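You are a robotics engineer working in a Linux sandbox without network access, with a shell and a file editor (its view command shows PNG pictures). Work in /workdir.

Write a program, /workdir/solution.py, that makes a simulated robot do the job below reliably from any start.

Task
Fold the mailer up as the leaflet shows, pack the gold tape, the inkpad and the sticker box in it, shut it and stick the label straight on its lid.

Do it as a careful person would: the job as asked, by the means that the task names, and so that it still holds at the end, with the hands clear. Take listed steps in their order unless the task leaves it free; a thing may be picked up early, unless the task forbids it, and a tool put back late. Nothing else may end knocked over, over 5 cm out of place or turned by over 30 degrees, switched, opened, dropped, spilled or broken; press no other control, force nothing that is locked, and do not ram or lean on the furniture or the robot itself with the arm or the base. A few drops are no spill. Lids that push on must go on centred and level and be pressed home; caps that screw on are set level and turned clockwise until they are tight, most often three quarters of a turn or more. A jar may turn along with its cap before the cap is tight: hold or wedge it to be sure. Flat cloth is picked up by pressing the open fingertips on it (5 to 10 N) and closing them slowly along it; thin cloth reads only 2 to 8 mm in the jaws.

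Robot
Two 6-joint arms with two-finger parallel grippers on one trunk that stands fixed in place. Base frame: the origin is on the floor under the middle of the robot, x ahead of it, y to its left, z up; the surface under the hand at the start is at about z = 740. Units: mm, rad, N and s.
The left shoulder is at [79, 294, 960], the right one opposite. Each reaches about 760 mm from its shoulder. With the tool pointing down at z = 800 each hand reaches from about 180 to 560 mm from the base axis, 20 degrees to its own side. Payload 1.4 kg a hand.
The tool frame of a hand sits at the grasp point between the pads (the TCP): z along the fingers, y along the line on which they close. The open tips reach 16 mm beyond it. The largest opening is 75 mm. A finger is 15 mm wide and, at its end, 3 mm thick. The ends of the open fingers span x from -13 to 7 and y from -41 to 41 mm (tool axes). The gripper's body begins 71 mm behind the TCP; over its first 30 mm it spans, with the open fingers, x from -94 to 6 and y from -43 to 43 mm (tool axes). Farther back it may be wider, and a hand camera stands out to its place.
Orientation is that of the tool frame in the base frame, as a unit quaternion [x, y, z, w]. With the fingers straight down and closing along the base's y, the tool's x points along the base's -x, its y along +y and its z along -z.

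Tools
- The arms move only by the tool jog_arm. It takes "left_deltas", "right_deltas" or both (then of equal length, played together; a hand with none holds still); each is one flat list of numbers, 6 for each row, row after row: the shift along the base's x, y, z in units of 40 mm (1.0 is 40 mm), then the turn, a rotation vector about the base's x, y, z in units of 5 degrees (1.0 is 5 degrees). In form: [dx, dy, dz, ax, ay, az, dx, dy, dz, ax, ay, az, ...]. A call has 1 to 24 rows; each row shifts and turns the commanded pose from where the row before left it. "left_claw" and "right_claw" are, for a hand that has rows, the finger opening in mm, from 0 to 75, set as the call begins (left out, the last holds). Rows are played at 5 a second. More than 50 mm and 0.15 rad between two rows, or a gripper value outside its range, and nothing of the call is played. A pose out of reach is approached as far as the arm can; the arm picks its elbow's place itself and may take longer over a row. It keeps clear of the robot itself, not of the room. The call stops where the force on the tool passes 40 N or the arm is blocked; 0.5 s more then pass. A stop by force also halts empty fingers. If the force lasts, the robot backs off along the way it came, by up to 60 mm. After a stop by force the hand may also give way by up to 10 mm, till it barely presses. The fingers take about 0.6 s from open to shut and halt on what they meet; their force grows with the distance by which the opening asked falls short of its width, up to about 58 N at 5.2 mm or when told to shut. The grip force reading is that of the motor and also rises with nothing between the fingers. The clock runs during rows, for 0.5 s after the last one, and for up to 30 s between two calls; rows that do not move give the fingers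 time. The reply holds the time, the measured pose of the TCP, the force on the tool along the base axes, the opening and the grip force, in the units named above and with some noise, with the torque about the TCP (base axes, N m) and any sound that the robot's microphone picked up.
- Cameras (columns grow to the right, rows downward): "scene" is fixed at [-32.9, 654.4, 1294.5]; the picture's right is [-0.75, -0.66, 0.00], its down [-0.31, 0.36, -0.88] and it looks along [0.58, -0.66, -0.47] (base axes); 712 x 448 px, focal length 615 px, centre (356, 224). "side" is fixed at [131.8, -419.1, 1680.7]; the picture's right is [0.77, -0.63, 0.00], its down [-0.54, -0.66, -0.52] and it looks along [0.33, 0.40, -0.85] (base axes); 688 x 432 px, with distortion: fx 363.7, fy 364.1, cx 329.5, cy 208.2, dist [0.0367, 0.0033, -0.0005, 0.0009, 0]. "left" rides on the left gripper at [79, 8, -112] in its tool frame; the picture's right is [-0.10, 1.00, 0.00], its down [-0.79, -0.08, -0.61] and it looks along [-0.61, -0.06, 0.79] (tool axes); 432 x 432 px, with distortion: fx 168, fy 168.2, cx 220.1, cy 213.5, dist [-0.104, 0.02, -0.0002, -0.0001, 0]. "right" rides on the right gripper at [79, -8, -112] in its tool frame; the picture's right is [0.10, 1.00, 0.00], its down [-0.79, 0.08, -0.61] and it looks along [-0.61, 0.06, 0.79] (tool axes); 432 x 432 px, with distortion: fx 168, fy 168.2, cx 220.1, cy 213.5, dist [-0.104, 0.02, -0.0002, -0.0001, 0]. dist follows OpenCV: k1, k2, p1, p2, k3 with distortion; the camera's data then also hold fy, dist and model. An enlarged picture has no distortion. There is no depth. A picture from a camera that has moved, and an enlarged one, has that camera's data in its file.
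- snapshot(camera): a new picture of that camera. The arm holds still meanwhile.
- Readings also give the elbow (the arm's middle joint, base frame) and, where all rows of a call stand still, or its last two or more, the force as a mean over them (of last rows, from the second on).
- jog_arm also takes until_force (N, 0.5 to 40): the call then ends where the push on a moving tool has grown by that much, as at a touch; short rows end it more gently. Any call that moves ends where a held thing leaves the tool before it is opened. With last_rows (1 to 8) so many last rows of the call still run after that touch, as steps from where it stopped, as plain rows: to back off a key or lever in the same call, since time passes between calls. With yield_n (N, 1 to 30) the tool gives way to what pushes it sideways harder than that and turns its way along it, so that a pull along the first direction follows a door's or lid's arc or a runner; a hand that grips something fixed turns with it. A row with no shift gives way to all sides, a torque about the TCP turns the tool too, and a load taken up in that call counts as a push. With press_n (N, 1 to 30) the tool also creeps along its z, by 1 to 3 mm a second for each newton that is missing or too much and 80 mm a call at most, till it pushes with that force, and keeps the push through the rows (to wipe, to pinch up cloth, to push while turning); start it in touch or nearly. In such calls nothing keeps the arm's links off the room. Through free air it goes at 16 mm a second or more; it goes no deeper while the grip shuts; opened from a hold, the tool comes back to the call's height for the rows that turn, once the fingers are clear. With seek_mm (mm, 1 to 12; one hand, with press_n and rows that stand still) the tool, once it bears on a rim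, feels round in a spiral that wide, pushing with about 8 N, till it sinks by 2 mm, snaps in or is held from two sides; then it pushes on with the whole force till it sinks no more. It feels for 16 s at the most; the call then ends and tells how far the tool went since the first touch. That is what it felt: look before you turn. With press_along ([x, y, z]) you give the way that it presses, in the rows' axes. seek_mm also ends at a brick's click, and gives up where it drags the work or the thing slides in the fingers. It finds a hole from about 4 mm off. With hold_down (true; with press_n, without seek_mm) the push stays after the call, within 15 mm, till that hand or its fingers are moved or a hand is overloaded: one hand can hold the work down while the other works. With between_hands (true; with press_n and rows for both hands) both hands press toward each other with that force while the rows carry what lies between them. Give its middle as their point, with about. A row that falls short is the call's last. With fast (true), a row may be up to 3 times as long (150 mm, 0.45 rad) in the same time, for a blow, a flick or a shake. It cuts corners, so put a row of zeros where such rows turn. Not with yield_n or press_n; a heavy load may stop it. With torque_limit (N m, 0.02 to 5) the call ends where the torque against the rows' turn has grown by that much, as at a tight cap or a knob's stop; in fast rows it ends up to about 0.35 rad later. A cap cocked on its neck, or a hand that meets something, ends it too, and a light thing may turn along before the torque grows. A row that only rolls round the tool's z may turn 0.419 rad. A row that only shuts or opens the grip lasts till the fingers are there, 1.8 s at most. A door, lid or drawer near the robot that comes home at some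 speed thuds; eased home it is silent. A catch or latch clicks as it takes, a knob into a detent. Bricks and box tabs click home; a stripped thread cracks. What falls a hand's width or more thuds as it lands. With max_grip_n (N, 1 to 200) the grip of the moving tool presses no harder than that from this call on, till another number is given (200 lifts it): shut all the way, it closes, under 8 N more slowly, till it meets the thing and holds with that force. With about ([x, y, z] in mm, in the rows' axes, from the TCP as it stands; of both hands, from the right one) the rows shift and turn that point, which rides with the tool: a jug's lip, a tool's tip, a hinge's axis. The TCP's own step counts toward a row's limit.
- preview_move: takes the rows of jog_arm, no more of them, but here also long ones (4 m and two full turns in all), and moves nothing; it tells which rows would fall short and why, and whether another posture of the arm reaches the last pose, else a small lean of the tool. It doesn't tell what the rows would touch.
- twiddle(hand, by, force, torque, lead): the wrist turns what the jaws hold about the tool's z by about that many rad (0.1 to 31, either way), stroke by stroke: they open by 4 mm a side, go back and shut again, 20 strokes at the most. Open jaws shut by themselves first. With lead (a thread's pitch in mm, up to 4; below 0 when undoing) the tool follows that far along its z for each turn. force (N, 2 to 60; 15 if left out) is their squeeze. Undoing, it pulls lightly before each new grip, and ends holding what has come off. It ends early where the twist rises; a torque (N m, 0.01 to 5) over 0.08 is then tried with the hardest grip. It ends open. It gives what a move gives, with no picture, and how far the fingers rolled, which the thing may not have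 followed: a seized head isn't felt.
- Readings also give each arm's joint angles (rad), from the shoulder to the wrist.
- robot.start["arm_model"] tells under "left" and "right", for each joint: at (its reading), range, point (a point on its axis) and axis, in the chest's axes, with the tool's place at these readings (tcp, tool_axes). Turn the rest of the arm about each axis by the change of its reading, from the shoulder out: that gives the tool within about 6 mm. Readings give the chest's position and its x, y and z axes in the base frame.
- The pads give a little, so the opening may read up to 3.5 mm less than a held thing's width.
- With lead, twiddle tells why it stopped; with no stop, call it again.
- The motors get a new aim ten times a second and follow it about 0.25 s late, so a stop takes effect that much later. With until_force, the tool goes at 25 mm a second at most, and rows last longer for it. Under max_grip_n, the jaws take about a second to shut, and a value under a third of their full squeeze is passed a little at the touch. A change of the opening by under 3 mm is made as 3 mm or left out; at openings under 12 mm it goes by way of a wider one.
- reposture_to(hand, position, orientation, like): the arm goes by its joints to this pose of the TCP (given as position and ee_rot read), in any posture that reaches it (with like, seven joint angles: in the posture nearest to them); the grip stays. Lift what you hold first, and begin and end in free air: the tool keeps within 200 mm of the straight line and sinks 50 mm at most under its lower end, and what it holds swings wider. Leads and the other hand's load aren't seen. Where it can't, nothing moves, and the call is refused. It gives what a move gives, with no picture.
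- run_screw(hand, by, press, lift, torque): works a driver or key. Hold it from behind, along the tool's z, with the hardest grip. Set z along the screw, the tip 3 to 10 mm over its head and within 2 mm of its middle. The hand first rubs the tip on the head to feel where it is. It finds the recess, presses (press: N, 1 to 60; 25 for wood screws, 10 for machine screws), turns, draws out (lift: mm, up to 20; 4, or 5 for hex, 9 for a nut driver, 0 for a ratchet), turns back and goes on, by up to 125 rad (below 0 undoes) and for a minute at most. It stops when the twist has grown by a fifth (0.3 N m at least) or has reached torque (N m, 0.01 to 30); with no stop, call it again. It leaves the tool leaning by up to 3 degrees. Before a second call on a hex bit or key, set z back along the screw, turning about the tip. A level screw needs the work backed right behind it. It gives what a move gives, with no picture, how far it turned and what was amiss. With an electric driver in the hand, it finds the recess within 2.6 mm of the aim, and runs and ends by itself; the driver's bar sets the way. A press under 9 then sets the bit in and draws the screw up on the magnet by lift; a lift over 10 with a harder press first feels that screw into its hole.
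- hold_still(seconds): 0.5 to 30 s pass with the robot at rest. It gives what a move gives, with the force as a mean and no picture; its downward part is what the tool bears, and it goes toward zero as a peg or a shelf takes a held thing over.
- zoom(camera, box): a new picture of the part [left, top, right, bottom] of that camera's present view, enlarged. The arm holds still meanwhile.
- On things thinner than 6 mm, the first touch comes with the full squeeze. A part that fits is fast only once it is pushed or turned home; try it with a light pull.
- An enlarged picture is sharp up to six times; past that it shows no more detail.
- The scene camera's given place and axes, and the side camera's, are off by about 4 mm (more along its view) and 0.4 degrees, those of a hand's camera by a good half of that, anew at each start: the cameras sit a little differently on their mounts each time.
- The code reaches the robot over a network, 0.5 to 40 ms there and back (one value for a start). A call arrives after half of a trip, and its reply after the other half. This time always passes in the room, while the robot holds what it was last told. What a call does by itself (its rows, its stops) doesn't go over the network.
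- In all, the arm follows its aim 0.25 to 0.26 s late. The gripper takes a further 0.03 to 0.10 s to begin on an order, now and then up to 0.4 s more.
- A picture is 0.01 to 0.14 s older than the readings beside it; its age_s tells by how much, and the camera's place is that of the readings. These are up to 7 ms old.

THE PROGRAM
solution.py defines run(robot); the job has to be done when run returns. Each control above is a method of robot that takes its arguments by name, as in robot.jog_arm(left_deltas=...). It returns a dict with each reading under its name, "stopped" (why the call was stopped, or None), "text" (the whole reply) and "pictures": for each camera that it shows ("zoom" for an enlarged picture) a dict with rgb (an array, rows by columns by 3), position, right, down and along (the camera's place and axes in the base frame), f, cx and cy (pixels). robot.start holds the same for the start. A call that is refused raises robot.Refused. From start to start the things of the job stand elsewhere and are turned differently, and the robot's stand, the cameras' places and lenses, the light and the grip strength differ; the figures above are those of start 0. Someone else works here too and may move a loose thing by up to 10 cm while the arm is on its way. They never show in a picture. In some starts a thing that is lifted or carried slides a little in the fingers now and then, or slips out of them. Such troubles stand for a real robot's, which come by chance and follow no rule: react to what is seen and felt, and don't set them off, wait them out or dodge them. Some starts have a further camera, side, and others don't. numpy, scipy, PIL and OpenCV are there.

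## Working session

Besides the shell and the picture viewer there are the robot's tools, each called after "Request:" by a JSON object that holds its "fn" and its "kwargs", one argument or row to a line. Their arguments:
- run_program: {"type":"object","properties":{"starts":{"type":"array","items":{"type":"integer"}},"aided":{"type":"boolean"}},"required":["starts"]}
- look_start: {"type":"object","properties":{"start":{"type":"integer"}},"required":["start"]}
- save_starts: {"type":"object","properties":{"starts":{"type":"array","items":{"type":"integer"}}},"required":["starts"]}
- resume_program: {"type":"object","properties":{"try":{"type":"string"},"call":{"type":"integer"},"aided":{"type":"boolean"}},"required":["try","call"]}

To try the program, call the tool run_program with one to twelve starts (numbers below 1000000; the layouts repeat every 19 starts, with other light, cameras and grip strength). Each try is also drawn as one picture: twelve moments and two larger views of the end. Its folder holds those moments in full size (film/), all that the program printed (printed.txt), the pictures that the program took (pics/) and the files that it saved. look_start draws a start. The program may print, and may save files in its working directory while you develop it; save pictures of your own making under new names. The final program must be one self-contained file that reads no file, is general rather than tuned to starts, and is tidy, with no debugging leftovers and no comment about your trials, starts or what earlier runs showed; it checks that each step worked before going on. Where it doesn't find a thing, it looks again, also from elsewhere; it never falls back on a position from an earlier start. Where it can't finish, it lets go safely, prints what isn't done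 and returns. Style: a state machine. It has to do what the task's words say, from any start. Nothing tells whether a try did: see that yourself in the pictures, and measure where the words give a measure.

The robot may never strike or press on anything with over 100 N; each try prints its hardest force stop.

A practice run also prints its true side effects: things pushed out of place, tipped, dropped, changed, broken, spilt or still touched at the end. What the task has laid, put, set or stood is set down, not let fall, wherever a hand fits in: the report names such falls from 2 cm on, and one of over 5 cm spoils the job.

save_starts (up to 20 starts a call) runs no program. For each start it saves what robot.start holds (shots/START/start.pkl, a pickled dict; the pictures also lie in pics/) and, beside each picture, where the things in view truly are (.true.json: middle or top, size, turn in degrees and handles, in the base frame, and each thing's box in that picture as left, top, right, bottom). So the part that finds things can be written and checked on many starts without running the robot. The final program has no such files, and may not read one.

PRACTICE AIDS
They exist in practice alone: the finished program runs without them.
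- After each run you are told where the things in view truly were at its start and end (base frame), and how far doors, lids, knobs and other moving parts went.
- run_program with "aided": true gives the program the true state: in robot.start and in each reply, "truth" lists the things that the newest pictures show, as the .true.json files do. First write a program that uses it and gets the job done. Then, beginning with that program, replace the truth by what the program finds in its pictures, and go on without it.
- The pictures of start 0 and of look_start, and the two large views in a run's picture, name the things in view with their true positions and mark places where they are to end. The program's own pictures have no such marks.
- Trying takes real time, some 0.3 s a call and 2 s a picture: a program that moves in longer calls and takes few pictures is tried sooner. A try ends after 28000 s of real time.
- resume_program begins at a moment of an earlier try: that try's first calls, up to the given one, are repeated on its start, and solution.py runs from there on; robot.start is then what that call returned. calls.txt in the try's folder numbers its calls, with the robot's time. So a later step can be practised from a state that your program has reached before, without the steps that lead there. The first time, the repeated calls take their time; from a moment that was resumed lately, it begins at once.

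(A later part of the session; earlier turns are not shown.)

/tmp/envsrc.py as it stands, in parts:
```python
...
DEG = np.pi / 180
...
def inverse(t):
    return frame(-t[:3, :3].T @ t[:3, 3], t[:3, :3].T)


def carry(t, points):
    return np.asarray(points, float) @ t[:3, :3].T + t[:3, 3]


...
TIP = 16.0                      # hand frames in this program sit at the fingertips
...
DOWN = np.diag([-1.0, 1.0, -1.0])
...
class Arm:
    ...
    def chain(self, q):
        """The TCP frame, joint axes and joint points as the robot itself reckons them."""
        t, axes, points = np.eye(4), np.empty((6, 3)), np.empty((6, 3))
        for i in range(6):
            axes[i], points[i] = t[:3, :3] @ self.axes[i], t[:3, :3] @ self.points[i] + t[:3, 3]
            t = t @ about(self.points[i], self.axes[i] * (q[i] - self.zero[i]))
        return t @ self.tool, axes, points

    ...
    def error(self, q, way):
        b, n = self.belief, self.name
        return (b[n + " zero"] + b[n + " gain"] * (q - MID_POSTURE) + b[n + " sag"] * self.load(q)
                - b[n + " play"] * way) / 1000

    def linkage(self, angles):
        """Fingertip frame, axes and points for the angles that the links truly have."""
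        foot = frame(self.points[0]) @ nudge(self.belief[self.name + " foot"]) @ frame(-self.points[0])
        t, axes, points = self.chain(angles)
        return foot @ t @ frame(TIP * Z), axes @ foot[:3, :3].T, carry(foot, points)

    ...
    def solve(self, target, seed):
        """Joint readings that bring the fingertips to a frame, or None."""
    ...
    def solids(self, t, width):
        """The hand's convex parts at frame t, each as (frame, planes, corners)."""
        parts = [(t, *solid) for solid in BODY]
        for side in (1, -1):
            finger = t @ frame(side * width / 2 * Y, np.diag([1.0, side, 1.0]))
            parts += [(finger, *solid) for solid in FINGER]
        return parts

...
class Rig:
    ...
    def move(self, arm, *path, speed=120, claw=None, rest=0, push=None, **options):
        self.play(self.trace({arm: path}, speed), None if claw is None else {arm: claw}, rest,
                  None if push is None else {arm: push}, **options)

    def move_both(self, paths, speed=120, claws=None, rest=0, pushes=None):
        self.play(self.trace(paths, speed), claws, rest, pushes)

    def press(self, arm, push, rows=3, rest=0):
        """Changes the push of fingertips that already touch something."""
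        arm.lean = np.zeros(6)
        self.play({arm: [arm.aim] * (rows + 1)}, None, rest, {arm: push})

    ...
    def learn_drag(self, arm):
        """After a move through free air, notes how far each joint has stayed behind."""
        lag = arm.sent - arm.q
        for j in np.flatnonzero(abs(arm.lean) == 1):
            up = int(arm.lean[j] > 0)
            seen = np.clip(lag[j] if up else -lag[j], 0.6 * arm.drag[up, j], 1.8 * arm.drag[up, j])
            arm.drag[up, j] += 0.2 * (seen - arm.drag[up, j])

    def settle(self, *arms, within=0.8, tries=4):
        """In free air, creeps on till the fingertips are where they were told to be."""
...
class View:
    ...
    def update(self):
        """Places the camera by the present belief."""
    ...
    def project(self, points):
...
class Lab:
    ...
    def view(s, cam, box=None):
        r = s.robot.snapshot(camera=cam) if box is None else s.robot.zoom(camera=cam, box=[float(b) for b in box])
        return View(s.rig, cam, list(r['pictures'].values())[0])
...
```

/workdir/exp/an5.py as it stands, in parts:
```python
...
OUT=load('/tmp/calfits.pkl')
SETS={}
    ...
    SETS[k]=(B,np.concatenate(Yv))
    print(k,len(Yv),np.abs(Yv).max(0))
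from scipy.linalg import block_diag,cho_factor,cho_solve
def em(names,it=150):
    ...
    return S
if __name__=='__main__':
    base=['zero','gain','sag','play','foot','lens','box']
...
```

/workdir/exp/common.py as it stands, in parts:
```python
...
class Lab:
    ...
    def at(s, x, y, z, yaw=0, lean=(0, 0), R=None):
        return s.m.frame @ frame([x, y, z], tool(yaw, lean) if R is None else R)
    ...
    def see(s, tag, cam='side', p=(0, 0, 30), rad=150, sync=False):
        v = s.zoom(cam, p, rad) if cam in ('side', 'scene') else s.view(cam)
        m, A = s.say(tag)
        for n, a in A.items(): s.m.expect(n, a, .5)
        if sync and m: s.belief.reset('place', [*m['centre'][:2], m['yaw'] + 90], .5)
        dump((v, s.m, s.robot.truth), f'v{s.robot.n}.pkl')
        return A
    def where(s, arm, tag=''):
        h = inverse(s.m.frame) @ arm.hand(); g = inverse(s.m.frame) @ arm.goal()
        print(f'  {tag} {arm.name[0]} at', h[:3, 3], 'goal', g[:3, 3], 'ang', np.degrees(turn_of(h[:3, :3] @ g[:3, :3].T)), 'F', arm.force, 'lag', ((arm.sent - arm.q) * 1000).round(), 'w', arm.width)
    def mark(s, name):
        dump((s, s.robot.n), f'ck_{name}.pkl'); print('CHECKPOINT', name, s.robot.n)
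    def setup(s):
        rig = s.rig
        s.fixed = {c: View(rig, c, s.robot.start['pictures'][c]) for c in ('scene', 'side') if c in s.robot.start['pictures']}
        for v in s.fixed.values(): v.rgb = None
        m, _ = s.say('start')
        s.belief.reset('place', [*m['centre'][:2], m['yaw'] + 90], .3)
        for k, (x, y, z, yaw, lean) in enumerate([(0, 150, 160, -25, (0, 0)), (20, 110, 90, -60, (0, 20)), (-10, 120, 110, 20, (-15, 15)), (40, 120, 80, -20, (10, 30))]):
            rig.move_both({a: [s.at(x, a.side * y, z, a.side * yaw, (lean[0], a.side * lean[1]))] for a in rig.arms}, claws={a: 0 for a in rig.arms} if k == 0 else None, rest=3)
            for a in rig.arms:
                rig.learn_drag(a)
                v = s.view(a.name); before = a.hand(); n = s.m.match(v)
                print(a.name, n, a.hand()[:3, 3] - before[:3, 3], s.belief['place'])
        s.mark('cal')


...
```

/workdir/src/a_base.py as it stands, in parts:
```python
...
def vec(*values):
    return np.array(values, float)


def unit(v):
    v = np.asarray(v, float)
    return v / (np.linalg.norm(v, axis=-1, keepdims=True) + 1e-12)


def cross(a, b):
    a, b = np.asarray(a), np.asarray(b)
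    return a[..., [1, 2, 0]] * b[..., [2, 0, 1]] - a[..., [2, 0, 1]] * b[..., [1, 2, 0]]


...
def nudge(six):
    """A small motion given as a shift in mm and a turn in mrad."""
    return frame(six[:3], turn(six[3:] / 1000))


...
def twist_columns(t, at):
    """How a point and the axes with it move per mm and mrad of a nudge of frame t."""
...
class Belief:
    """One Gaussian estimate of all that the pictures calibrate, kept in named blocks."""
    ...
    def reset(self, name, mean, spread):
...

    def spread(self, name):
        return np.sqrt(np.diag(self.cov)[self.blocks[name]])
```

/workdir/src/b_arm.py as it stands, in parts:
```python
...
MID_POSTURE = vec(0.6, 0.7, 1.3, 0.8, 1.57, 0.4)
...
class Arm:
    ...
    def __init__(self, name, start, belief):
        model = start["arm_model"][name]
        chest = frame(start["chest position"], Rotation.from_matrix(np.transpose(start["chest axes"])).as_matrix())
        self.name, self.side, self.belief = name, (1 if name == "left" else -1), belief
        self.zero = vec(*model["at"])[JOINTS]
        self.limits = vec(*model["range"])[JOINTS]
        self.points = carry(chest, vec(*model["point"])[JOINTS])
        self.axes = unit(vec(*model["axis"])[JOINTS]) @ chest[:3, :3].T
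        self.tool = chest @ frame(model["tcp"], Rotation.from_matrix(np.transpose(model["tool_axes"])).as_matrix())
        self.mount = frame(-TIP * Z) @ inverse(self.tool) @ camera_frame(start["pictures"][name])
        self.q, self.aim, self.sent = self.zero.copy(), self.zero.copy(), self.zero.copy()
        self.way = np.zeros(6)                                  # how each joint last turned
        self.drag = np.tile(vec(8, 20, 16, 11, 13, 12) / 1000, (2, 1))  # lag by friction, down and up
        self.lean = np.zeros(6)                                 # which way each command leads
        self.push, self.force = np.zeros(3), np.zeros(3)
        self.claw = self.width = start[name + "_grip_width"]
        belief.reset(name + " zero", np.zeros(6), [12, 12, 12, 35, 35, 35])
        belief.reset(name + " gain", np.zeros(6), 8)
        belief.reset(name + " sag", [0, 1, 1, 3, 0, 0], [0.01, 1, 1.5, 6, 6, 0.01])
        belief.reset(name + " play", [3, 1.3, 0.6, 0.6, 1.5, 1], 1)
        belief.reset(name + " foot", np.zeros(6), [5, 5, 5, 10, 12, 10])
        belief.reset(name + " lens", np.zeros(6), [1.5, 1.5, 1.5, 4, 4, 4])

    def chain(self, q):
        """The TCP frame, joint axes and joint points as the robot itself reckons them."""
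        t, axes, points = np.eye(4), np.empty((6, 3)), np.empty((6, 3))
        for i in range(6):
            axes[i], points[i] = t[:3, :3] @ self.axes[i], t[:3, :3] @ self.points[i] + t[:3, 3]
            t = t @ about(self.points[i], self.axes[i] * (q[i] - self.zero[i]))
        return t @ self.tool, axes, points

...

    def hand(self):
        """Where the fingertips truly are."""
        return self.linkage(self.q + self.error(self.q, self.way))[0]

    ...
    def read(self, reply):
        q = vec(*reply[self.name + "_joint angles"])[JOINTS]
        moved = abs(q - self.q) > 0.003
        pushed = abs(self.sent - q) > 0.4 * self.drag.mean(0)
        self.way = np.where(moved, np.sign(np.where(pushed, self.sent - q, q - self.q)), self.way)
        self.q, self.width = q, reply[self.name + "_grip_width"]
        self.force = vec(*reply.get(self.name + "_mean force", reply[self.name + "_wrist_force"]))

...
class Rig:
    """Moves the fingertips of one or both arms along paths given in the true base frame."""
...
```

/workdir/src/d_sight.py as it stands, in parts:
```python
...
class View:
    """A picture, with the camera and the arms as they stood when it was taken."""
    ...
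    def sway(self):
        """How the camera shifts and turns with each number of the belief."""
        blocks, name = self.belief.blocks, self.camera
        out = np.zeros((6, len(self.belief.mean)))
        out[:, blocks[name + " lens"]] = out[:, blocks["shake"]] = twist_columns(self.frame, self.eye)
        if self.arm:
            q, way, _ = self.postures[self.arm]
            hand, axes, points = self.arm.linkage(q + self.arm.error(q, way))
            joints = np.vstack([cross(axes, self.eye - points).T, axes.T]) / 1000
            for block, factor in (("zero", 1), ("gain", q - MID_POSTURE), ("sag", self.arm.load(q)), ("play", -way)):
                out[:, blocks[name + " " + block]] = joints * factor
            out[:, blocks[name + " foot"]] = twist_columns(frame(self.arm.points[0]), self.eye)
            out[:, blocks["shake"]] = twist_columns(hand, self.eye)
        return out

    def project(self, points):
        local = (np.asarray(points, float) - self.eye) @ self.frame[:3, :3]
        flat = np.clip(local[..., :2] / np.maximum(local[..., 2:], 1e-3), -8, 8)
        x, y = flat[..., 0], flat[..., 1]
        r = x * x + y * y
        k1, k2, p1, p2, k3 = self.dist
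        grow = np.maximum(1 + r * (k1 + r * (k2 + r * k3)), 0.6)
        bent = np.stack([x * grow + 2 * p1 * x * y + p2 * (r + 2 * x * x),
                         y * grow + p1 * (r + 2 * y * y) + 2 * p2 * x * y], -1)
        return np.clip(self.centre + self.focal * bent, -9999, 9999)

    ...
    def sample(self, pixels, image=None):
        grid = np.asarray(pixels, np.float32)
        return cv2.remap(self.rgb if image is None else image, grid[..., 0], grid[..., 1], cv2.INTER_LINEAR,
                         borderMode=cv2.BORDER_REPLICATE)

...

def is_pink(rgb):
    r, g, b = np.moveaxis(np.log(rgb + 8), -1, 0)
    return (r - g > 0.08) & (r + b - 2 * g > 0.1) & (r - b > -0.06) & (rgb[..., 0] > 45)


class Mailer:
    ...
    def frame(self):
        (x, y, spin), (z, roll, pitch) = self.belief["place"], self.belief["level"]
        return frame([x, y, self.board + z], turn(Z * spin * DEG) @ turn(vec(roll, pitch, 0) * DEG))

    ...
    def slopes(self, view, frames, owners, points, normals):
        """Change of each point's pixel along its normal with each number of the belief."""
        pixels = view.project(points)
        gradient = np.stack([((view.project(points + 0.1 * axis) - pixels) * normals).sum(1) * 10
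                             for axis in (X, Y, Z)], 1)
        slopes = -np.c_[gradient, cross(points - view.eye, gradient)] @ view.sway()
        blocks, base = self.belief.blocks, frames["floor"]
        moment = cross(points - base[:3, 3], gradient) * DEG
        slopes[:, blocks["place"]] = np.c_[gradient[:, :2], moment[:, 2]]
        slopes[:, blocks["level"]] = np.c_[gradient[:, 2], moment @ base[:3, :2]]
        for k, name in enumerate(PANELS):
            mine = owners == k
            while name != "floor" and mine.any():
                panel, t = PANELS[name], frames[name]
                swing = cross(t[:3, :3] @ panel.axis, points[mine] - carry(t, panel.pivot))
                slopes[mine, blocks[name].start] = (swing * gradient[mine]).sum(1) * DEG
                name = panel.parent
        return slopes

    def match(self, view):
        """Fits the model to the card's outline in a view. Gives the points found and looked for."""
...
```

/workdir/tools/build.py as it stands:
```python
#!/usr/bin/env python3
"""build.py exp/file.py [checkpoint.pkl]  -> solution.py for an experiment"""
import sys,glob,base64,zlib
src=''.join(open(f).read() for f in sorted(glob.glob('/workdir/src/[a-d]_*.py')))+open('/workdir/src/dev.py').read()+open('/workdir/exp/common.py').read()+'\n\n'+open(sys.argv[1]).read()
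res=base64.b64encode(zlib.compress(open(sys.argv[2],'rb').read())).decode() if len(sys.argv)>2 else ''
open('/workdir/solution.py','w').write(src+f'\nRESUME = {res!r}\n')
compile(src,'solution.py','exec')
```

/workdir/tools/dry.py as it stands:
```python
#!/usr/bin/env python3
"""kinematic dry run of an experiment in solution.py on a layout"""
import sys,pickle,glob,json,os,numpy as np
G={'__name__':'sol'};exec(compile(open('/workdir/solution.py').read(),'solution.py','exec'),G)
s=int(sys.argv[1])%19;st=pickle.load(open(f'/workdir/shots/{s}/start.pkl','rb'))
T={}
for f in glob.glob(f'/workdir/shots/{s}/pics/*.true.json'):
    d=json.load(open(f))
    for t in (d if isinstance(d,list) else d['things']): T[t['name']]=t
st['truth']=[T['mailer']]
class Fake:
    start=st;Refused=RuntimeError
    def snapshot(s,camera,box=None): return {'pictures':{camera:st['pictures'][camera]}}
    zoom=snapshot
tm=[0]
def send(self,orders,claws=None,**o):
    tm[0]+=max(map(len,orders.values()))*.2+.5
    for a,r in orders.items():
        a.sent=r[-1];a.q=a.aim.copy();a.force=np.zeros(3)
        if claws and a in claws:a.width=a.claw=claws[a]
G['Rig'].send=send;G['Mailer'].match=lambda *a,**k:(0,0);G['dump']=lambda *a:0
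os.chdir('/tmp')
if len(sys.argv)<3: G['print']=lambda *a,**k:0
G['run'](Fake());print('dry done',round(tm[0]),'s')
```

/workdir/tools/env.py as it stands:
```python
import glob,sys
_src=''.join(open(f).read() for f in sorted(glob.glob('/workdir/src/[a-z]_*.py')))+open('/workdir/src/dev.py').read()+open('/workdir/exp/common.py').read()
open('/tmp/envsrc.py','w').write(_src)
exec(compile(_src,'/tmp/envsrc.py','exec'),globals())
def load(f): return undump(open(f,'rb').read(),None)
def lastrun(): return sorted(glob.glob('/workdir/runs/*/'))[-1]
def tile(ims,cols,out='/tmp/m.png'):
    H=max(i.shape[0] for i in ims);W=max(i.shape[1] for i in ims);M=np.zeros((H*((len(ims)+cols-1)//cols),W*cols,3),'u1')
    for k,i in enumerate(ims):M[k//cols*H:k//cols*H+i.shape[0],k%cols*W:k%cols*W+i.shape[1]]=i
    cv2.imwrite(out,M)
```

```bash
cd /workdir && cat > exp/an6.py <<'EOF'
import sys;sys.path.insert(0,'/workdir/tools')
from env import *
ims=[]
for d in ['runs/009_start3','runs/009_start26','runs/009_start6']:
    V,m,tr=load(d+'/cal.pkl');b=m.belief
    for v in V:
        if v.tag not in('open','shut'):continue
        q,way,w=v.postures[v.arm];H=v.arm.linkage(q+v.arm.error(q,way))[0];v.update()
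        im=(255*(v.rgb[:,:,::-1]/255.)**.6).astype('u1').copy()
        for t,pl,c in v.arm.solids(H,w)[4:]:
            for p in v.project(carry(t,c)):cv2.circle(im,tuple(np.round(p).astype(int).tolist()),2,(0,255,0),-1)
        ims.append(im)
tile(ims,4)
EOF
python3 exp/an6.py
```

```text
(no output)
```

View /tmp/m.png

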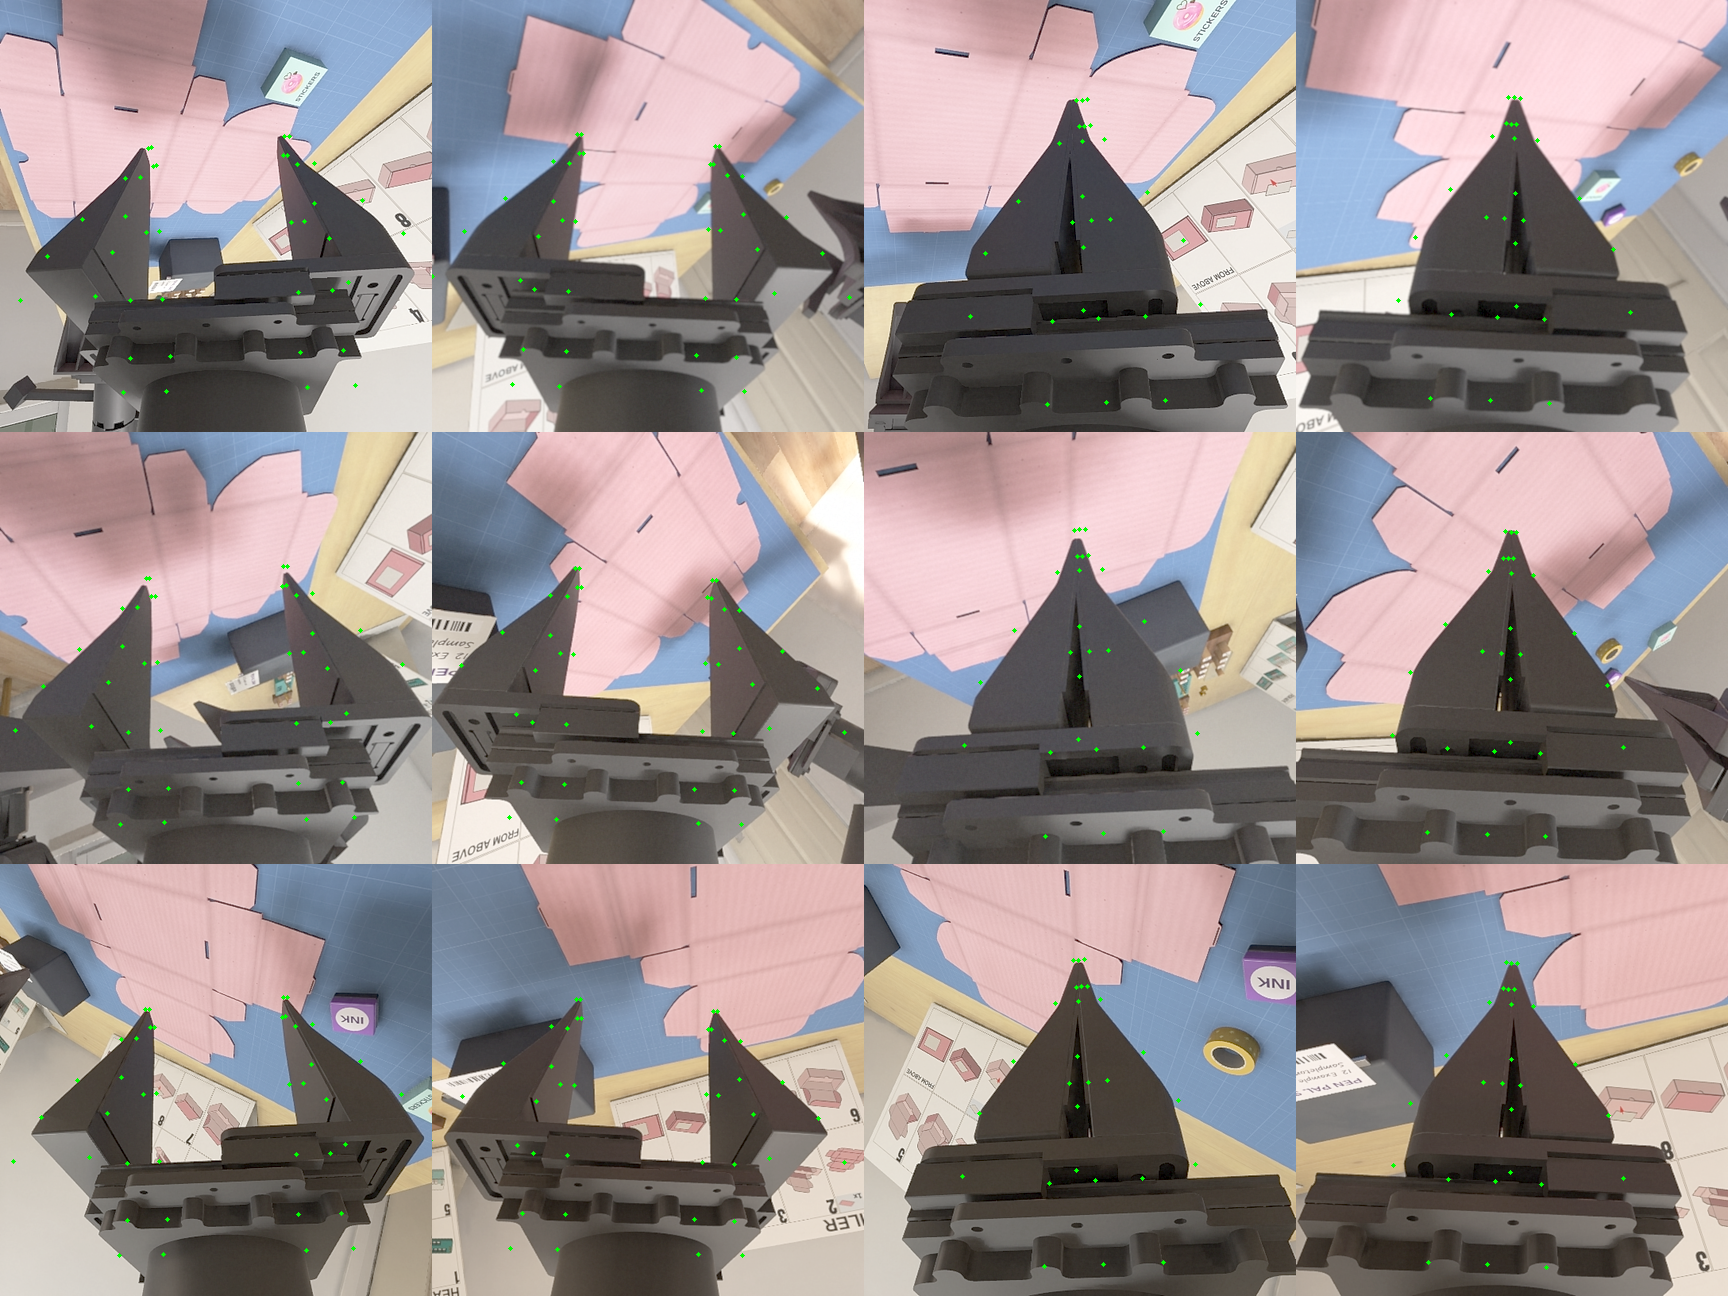

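```bash
cd /workdir && python3 - <<'EOF'
import re
p='src/a_base.py';s=open(p).read()
s=s.replace('''    def spread(self, name):''','''    def learn(self, slopes, misses, noise):
        """Takes in measurements that differ from the estimate by misses."""
        shared = self.cov @ slopes.T
        gain = shared @ np.linalg.inv(slopes @ shared + np.eye(len(misses)) * np.square(noise))
        self.mean = self.mean + gain @ misses
        self.cov = self.cov - (gain @ shared.T + shared @ gain.T) / 2

    def spread(self, name):''')
open(p,'w').write(s)
p='src/b_arm.py';s=open(p).read()
a=s.index('        belief.reset(name + " zero"');b=s.index('    def chain')
s=s[:a]+'''        belief.reset(name + " zero", [0, 5, 2, 0, 0, 0], [6, 10, 10, 47, 28, 28])
        belief.reset(name + " gain", np.zeros(6), [1.5, 1.5, 3, 5, 2.5, 1.5])
        belief.reset(name + " sag", [0, 0.64, 0.25, 7.5, 13, 0], [0.01, 0.3, 0.5, 2.7, 2, 0.01])
        belief.reset(name + " play", [3, 1.45, 0.5, 1.05, 1.2, 1.1], [0.4, 0.4, 0.1, 0.2, 0.1, 0.1])
        belief.reset(name + " foot", [0, 0, -2, 0, -17, 0], [12, 5, 4, 4, 8, 5])
        belief.reset(name + " lens", np.zeros(6), [2, 2, 2.6, 4, 4, 4])

'''+s[b:]
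open(p,'w').write(s)
p='src/d_sight.py';s=open(p).read()
s=s.replace('''

def is_pink''','''
    def gradient(self, points, normals):
        """Change of each point's pixel along its normal as the point moves."""
        pixels = self.project(points)
        return np.stack([((self.project(points + 0.1 * axis) - pixels) * normals).sum(1) * 10 for axis in (X, Y, Z)], 1)

    def find_fingers(self):
        """Learns how the hand's camera sits on its mount from where it sees the open fingertips."""
        hand, steps = self.arm.hand(), np.arange(-8, 8.01, 0.1)
        slopes, misses = np.zeros((4, len(self.belief.mean))), []
        for side in (1, -1):
            tip = carry(hand, [-6.3, side * (self.arm.width / 2 + 1.2), 0])
            up = unit(cross(hand[:3, 1], self.eye - tip))
            across = unit(cross(self.eye - tip, up))
            patch = self.sample(self.project(tip - steps[:, None, None] * up + steps[:, None] * across))[..., 2]
            dark = patch < (np.percentile(patch[-20:], 10) + np.percentile(patch[:40], 30)) / 2
            row = np.argmax(dark.sum(1) > 14)
            if not 10 < row < 140 or not 18 < dark[row + 10].sum() < 45:
                return False
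            for way, miss in ((up, -steps[row]), (across, steps[dark[row + 5]].mean())):
                slopes[len(misses), self.belief.blocks[self.camera + " lens"]] = -way @ twist_columns(self.frame, tip)[:3]
                misses.append(miss)
        self.belief.learn(slopes, vec(*misses), 0.15)
        self.update()
        return misses


def is_pink''')
s=s.replace('''        pixels = view.project(points)
        gradient = np.stack([((view.project(points + 0.1 * axis) - pixels) * normals).sum(1) * 10
                             for axis in (X, Y, Z)], 1)
''','''        gradient = view.gradient(points, normals)
''')
open(p,'w').write(s)
EOF
cat > exp/an7.py <<'EOF'
import sys;sys.path.insert(0,'/workdir/tools')
from env import *
np.set_printoptions(precision=2)
M=[]
for s in range(19):
    class Rb: start=pickle.load(open(f'shots/{s}/start.pkl','rb'))
    rig=Rig(Rb,Belief())
    for a in rig.arms:
        v=View(rig,a.name,Rb.start['pictures'][a.name]);r=v.find_fingers()
        if r: M.append(r)
        else: print(s,a.name,'no')
M=np.array(M);C=np.c_[(M[:,0]+M[:,2])/2,M[:,0]-M[:,2],(M[:,1]+M[:,3])/2,M[:,1]-M[:,3]];print(len(M),C.mean(0),C.std(0))
for d in sorted(glob.glob('runs/009_*')):
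    if '31' in d: continue
    V,m,tr=load(d+'/cal.pkl');b=m.belief
    class Rb: start=pickle.load(open(f'shots/3/start.pkl','rb'))
    Rig(Rb,b)
    for name in ('left','right'):
        W=[v for v in V if v.camera==name]
        for v in W:v.rgb=v.rgb.astype('f4')
        v=[v for v in W if v.tag=='open'][0];a=v.arm;a.q,a.way,a.width=v.postures[a];b.reset('shake',np.zeros(6),.1);v.update();r=v.find_fingers()
        E=[]
        for v in W:
            if v.tag!='far':continue
            a.q,a.way,a.width=v.postures[a];b.reset('shake',np.zeros(6),[.3,.3,.3,1.5,1.5,1.5]);v.update();h=a.hand();m.match(v);E.append(np.linalg.norm((a.hand()@nudge(b['shake']))[:3,3]-h[:3,3]))
        print(d[9:],name,np.array(r),np.array(E).round(1),b[name+' lens'])
EOF
python3 exp/an7.py
```

```text
0 left no
0 right no
1 left no
1 right no
2 left no
2 right no
3 left no
3 right no
4 left no
5 left no
5 right no
6 left no
6 right no
7 left no
7 right no
8 left no
8 right no
9 left no
9 right no
10 left no
10 right no
11 left no
11 right no
12 left no
13 left no
14 left no
14 right no
15 left no
16 left no
16 right no
17 left no
17 right no
18 left no
18 right no
4 [ 1.16 -3.57 -0.03 14.3 ] [1.24 4.07 0.02 0.08]
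start11 left False [5.  2.1 4.  0.7 2.4 0.6 0.7 0.4] [-1.89  0.31 -0.57  3.61 -0.04  1.19]
start11 right False [5.5 0.9 0.1 2.5 0.3 0.3 1.7 0.6] [-2.78  1.79  1.07  3.76 -3.53 -1.14]
start15 left [ 4.6  7.2 -2.4 -7.2] [24.7  7.8  4.2  5.4  3.8  1.3  1.5  1.3] [ -4.62   0.23  25.39  18.19  34.01 -55.63]
start15 right False [11.6  0.9  2.8  0.1  0.4  1.6  1.1  0.9] [ 1.29  0.69  3.88 -1.49 -1.59 -2.03]
start22 left False [4.9 2.8 2.8 1.2 0.6 0.2 2.  0.5] [-1.73  0.84  3.61  5.08  1.18  2.44]
start22 right False [6.9 4.6 0.7 0.4 1.6 0.7 0.4 0.9] [ 3.6   1.91  3.46  1.02  2.98 -0.47]
start26 left False [12.   2.8  2.   1.8  0.9  0.3  0.9  0.5] [-0.23 -2.27  2.38  1.8   0.76  0.48]
start26 right [-1.8   7.2   3.6  -7.25] [23.4  6.9  6.2  1.8  3.6  5.1  2.5  1.3] [  2.18  -0.92  25.08  10.62 -18.02  43.92]
start3 left False [10.5  2.9  1.2  0.4  0.5  0.1  0.7  0.2] [3.42 0.08 0.87 1.72 2.28 0.42]
start3 right False [2.3 1.4 0.9 0.7 0.8 1.  0.9 0.8] [ 0.3  -0.32 -2.02 -3.73  0.92 -0.25]
start30 left False [4.4 1.4 0.4 2.  0.6 0.5 0.6 0.6] [-0.48 -1.14 -3.08  0.67  1.48  1.22]
start30 right False [7.8 1.2 5.1 0.9 0.7 0.9 0.7 0.2] [-1.48 -3.5  -3.04 -2.24 -3.98 -2.61]
start6 left False [3.3 4.1 1.1 3.4 0.6 0.6 0.2 0.7] [ 0.73  0.31 -1.79  1.83 -2.06 -0.52]
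start6 right False [9.  1.3 0.4 1.7 0.3 0.4 0.5 0.2] [-0.09 -1.02 -0.58  0.47  1.33  1.61]
```

```bash
cd /workdir && sed -i 's/tip = carry(hand, \[-6.3, side/tip = carry(hand, [6, side/; s/up = unit(cross(hand\[:3, 1\], self.eye - tip))/up = unit(cross(self.eye - tip, hand[:3, 1]))/' src/d_sight.py && python3 exp/an7.py && cat > exp/an8.py <<'EOF'
exec(open('exp/an5.py').read().split("if __name__")[0].replace("print(k,len","(k,len"))
base=['zero','gain','sag','play','foot','lens','box']
S=em(base)
np.set_printoptions(precision=0)
for i,k in enumerate(SETS):
    arm=OUT[k][0]['arm'];b=arm.belief
    for n in base[:-1]:b.reset(arm.name+' '+n,S[n][i],1)
    E=[]
    for p in [(300,300,800),(450,300,800),(350,100,800),(450,100,800),(300,450,800),(350,300,950)]:
        q=arm.solve(frame(vec(*p)*[1,arm.side,1],DOWN),arm.zero);E.append(carry(arm.linkage(q+arm.error(q,0))[0],-TIP*Z)-arm.chain(q)[0][:3,3])
    print(k,*E)
EOF
python3 exp/an8.py | tail -14
```

```text
2 left no
2 right no
13 left no
13 right no
14 left no
33 [-0.81  0.08  0.18 -1.29] [1.36 0.29 1.89 1.62]
start11 left False [5.  2.1 4.  0.7 2.4 0.6 0.7 0.4] [-1.89  0.31 -0.57  3.61 -0.04  1.19]
start11 right [ 1.6 -3.2  1.4 -1.9] [4.2 1.  0.1 1.1 0.4 0.2 1.1 0.4] [-2.02  1.54  2.44  4.   -5.03  1.22]
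start15 left [-0.1  -0.65 -0.1   2.2 ] [4.8 2.1 0.5 0.9 0.9 0.9 0.5 0.9] [-0.2  -0.7   4.78  0.58  6.57  1.09]
start15 right [ 0.9  -0.3   1.4   2.15] [8.1 1.8 2.1 0.6 0.3 0.6 0.5 0.7] [ 0.94  0.44  4.62 -1.01  0.22 -4.63]
start22 left [ 0.7  -3.25  0.3   0.05] [1.6 2.8 1.3 0.6 0.8 0.5 1.1 0.7] [-1.78  0.86  5.83  6.76  0.72  3.03]
start22 right [1.   2.15 1.2  4.85] [2.5 1.2 0.6 0.3 0.7 0.7 0.6 1.3] [ 3.07  1.01  4.98  1.8   3.47 -1.97]
start26 left [-3.5  -0.05 -3.9   2.85] [13.7  0.7  1.7  0.8  1.2  0.9  0.6  0.7] [ 1.26 -3.98  4.56  3.28 -2.27  5.08]
start26 right [ 0.4  -1.45  0.5   0.95] [2.2 1.8 0.5 0.5 0.6 0.8 0.3 0.4] [-0.54 -0.04  4.3   0.64  1.63 -0.8 ]
start3 left [0.4 3.6 0.3 4.2] [9.8 1.5 0.8 0.2 0.3 0.1 0.7 0.1] [3.77 0.16 1.02 1.99 1.45 1.32]
start3 right [-1.1  -0.8  -1.3  -0.15] [3.4 0.9 1.2 1.2 0.3 1.1 0.9 0.8] [-0.59 -1.72  0.43 -2.63  1.66  0.61]
start30 left False [4.4 1.4 0.4 2.  0.6 0.5 0.6 0.6] [-0.48 -1.14 -3.08  0.67  1.48  1.22]
start30 right False [7.8 1.2 5.1 0.9 0.7 0.9 0.7 0.2] [-1.48 -3.5  -3.04 -2.24 -3.98 -2.61]
start6 left [-1.3  -0.1  -1.1   0.35] [4.5 3.1 0.6 3.  0.7 0.6 0.3 1. ] [ 0.3  -0.78  0.12  3.17 -1.14 -2.82]
start6 right [-0.8  -0.6  -0.8  -0.55] [8.5 0.9 0.4 1.1 0.6 0.1 0.7 0.3] [-0.92 -0.76 -0.28  0.5   2.98 -0.14]
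('start11', 'left') [ 2. -1.  0.] [ 1. -1.  0.] [-1. -2. -1.] [-1. -1. -1.] [ 2.  1. -1.] [ 0. -1. -0.]
('start11', 'right') [-2.  0. -0.] [-2.  0. -1.] [ 1. -4. -2.] [ 0. -3. -2.] [-3.  4. -1.] [-2. -0. -1.]
('start15', 'left') [-2.  0. -0.] [-2. -0. -0.] [ 4.  6. -2.] [ 2.  5. -2.] [-3. -7.  0.] [-2.  0. -0.]
('start15', 'right') [ 1.  0. -0.] [1. 1. 0.] [-1.  6. -1.] [-0.  6. -1.] [ 1. -4. -1.] [ 1.  1. -1.]
('start22', 'left') [-1. -1. -0.] [-2.  1. -0.] [ 1. 12. -2.] [-0. 11. -2.] [  3. -11.  -2.] [-2. -0. -0.]
('start22', 'right') [3. 1. 1.] [ 2.  1. -0.] [ 0.  3. -0.] [ 1.  2. -1.] [ 3. -2.  0.] [2. 1. 0.]
('start26', 'left') [ 3.  1. -2.] [ 1.  2. -3.] [-2. -8. -3.] [-2. -4. -4.] [ 2. 11. -3.] [ 0.  1. -2.]
('start26', 'right') [ 1.  0. -1.] [ 0.  1. -2.] [ 1.  2. -2.] [ 0.  2. -3.] [-0. -1. -2.] [ 0. -0. -1.]
('start3', 'left') [-1. -1. -0.] [-2.  0. -1.] [ 1. 12. -2.] [ 0. 11. -2.] [  2. -12.  -2.] [-2. -1. -1.]
('start3', 'right') [ 2. -0. -1.] [ 2. -0. -0.] [-0.  2. -1.] [ 0.  2. -1.] [ 2. -3. -1.] [ 1.  0. -0.]
('start30', 'left') [ 2. -1. -0.] [ 0. -1. -1.] [-1. -1. -3.] [-1. -1. -3.] [ 2.  1. -1.] [ 0. -1. -1.]
('start30', 'right') [-2. -1.  1.] [-2. -1.  1.] [ 0. -5. -1.] [ 0. -4. -1.] [-3.  3.  1.] [-2. -1.  0.]
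('start6', 'left') [ 0. -1.  1.] [0. 1. 1.] [-0.  1.  1.] [0. 2. 0.] [ 1. -1. -0.] [ 0. -0.  0.]
('start6', 'right') [ 0.  0. -0.] [-0.  1. -0.] [ 4. -9. -1.] [ 2. -7. -1.] [ 2. 10. -1.] [-1.  0. -1.]
```

```bash
cd /workdir && python3 - <<'EOF'
p='src/b_arm.py';s=open(p).read()
s=s.replace('''[0, 0, -2, 0, -17, 0], [12, 5, 4, 4, 8, 5])
        belief.reset(name + " lens", np.zeros(6), [2, 2, 2.6, 4, 4, 4])
''','''[0, 0, -2, 0, -17, 0], [25, 25, 25, 3, 8, 4])
        belief.reset(name + " lens", np.zeros(6), [2, 2, 2.6, 4, 4, 4])
        home = self.solve(frame([340, self.points[0, 1], 840], DOWN), self.zero)
        tcp = carry(self.linkage(home + self.error(home, 0))[0], -TIP * Z)
        belief.learn(self.sway(home, np.zeros(6), tcp)[:3], self.chain(home)[0][:3, 3] - tcp, 1.8)
''')
s=s.replace('''    def hand(self):''','''    def sway(self, q, way, point):
        """How a point riding on the hand shifts and turns with each number of the belief."""
        blocks, out = self.belief.blocks, np.zeros((6, len(self.belief.mean)))
        _, axes, points = self.linkage(q + self.error(q, way))
        joints = np.vstack([cross(axes, point - points).T, axes.T]) / 1000
        for block, factor in (("zero", 1), ("gain", q - MID_POSTURE), ("sag", self.load(q)), ("play", -way)):
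            out[:, blocks[self.name + " " + block]] = joints * factor
        out[:, blocks[self.name + " foot"]] = twist_columns(frame(self.points[0]), point)
        return out

    def hand(self):''')
open(p,'w').write(s)
p='src/d_sight.py';s=open(p).read()
a=s.index('        blocks, name = self.belief.blocks, self.camera');b=s.index('    def project')
s=s[:a]+'''        blocks, out = self.belief.blocks, np.zeros((6, len(self.belief.mean)))
        if self.arm:
            out = self.arm.sway(*self.postures[self.arm][:2], self.eye)
        out[:, blocks[self.camera + " lens"]] = twist_columns(self.frame, self.eye)
        out[:, blocks["shake"]] = twist_columns(self.frame @ inverse(self.arm.mount) if self.arm else self.frame, self.eye)
        return out

'''+s[b:]
s=s.replace('self.arm.width / 2 + 1.2','self.arm.width / 2 + 1.9').replace('vec(*misses), 0.15)','vec(*misses), 0.25)')
open(p,'w').write(s)
EOF
python3 exp/an7.py | tail -14; cat > exp/an6.py <<'EOF'
import sys;sys.path.insert(0,'/workdir/tools')
from env import *
ims=[]
for d in ['runs/009_start11','runs/009_start30']:
    V,m,tr=load(d+'/cal.pkl');b=m.belief
    for v in V:
        if v.tag=='open':ims.append(v.rgb[60:300,:,::-1])
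tile(ims,2)
EOF
python3 exp/an6.py
```

```text
start11 left False [4.7 1.8 4.  0.4 1.9 0.5 0.7 0.4] [-1.91  0.25 -0.47  3.61 -0.05  1.07]
start11 right [ 1.6 -2.5  1.4 -2.6] [2.8 0.4 0.2 0.7 0.3 0.4 1.  0.6] [-2.16  1.8   0.34  3.66 -4.2   0.52]
start15 left [-0.1  -0.   -0.1   1.55] [5.  0.8 0.6 0.4 0.1 0.8 0.9 0.8] [-0.14 -0.61  3.02 -0.95  5.95  2.1 ]
start15 right [0.9  0.4  1.4  1.45] [9.7 1.2 1.9 0.5 0.3 0.7 0.9 1. ] [ 1.01  0.54  3.29 -2.17 -0.22 -4.13]
start22 left [ 0.7  -2.55  0.3  -0.65] [1.3 1.9 1.3 0.4 0.7 0.2 0.4 0.7] [-1.78  0.94  3.65  5.17  0.85  2.95]
start22 right [1.   2.75 1.2  4.2 ] [1.8 1.6 0.2 0.5 1.  0.8 0.4 1.2] [ 3.05  1.19  3.72  1.16  3.95 -2.27]
start26 left [-3.5   0.65 -4.    2.2 ] [14.2  0.7  1.2  1.1  0.5  0.5  0.7  0.6] [ 1.16 -3.79  2.96  2.4  -2.26  4.9 ]
start26 right [ 0.4  -0.8   0.5   0.25] [3.7 1.2 0.7 0.6 0.2 0.4 0.2 0.5] [-0.54  0.19  2.23 -0.28  1.94 -1.1 ]
start3 left [0.4  4.25 0.2  3.55] [10.4  0.5  1.6  0.6  1.   0.4  0.8  0.1] [ 3.68  0.23 -0.15  1.15  1.99  1.55]
start3 right [-1.1 -0.1 -1.3 -0.8] [2.8 0.6 0.6 1.  0.6 1.  0.9 0.8] [-0.45 -1.55 -1.36 -3.81  1.52 -0.51]
start30 left False [4.6 0.9 0.4 1.7 0.4 0.3 0.7 0.5] [-0.53 -1.31 -2.84  0.72  1.52  1.06]
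start30 right False [4.2 0.8 1.8 0.9 0.7 0.9 0.7 0.2] [-1.44 -3.43 -3.21 -2.44 -4.11 -2.6 ]
start6 left [-1.3  0.6 -1.1 -0.3] [2.5 3.1 0.7 1.7 0.5 0.7 0.3 0.9] [ 0.38 -0.61 -1.41  1.97 -1.47 -1.98]
start6 right [-0.8  0.1 -0.8 -1.2] [9.9 0.7 0.2 0.8 0.6 0.3 0.9 0.2] [-0.85 -0.54 -1.53  0.31  3.24 -0.29]
```

View /tmp/m.png

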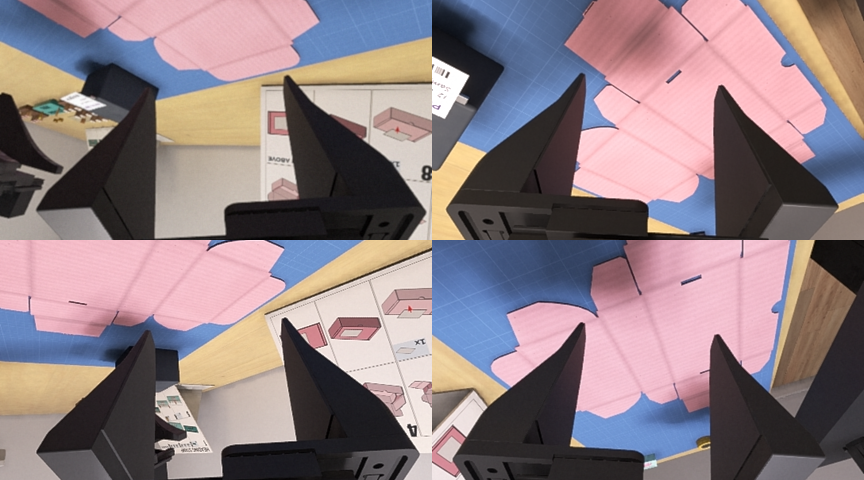

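```bash
cd /workdir
python3 - <<'EOF'
p='exp/common.py';s=open(p).read()
a=s.index('        for k, (x, y, z, yaw, lean)');b=s.index("        s.mark('cal')")
s=s[:a]+'''        for k, (x, y, z, yaw, lean) in enumerate([(-40, 120, 90, -25, (0, 0)), (20, 110, 90, -60, (0, 20)), (-60, 120, 70, 10, (-15, 15)), (40, 120, 80, -20, (10, 30))]):
            rig.move_both({a: [s.at(x, a.side * y, z, a.side * yaw, (lean[0], a.side * lean[1]))] for a in rig.arms}, claws={a: 0 for a in rig.arms} if k == 2 else None, rest=3, speed=200)
            for a in rig.arms:
                rig.learn_drag(a)
                if k < 1: print(s.view(a.name, [95, 110, 345, 300]).find_fingers())
                v = s.view(a.name); before = a.hand(); n = s.m.match(v)
                print(a.name, n, a.hand()[:3, 3] - before[:3, 3], s.belief['place'])
'''+s[b:]
s=s.replace('''    def where(s''','''    def fix(s, a):
        v = s.view(a.name); before = a.hand(); n = s.m.match(v)
        print('  fix', a.name, n, a.hand()[:3, 3] - before[:3, 3], s.belief['place'])
    def where(s''')
open(p,'w').write(s)
EOF
cat > exp/e1.py <<'EOF'
def experiment(s, rig, L, R):
    rig.move(L, s.at(-120, 170, 100))
    hold = lambda z: s.at(5, -40, z, 90, (0, -30))
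    rig.move(R, hold(60), hold(10), claw=70, rest=2); rig.move(R, hold(6)); rig.press(R, -16 * Z, rest=2); s.where(R)
    s.mark('held')
    f = lambda x, z: s.at(x, 40, z, -90, (-25, 0))
    rig.move(L, f(-112, 50), f(-112, 8), rest=2); s.fix(L); rig.move(L, f(-112, 7), rest=2); rig.settle(L); s.where(L)
    rig.move(L, f(-110, 0), speed=30, rest=2, push=-2*Z); s.where(L)
    rig.move(L, f(-104, 0), speed=30, rest=2); s.where(L)
    rig.press(L, 5 * X, rest=2); s.where(L)
    s.see('down', 'side')
    for a in (5, 15, 30, 50):
        rig.move(L, f(-51.5 - 52.5 * np.cos(a * DEG), 52 * np.sin(a * DEG)), speed=30, rest=2, push=5*vec(np.cos(a*DEG),0,-np.sin(a*DEG))); s.where(L)
        s.see(f'a{a}', 'left')
    s.see('z', 'side'); s.see('z', 'scene')
EOF
tools/build.py exp/e1.py && tools/dry.py 3
```

```text
dry done 33 s
```

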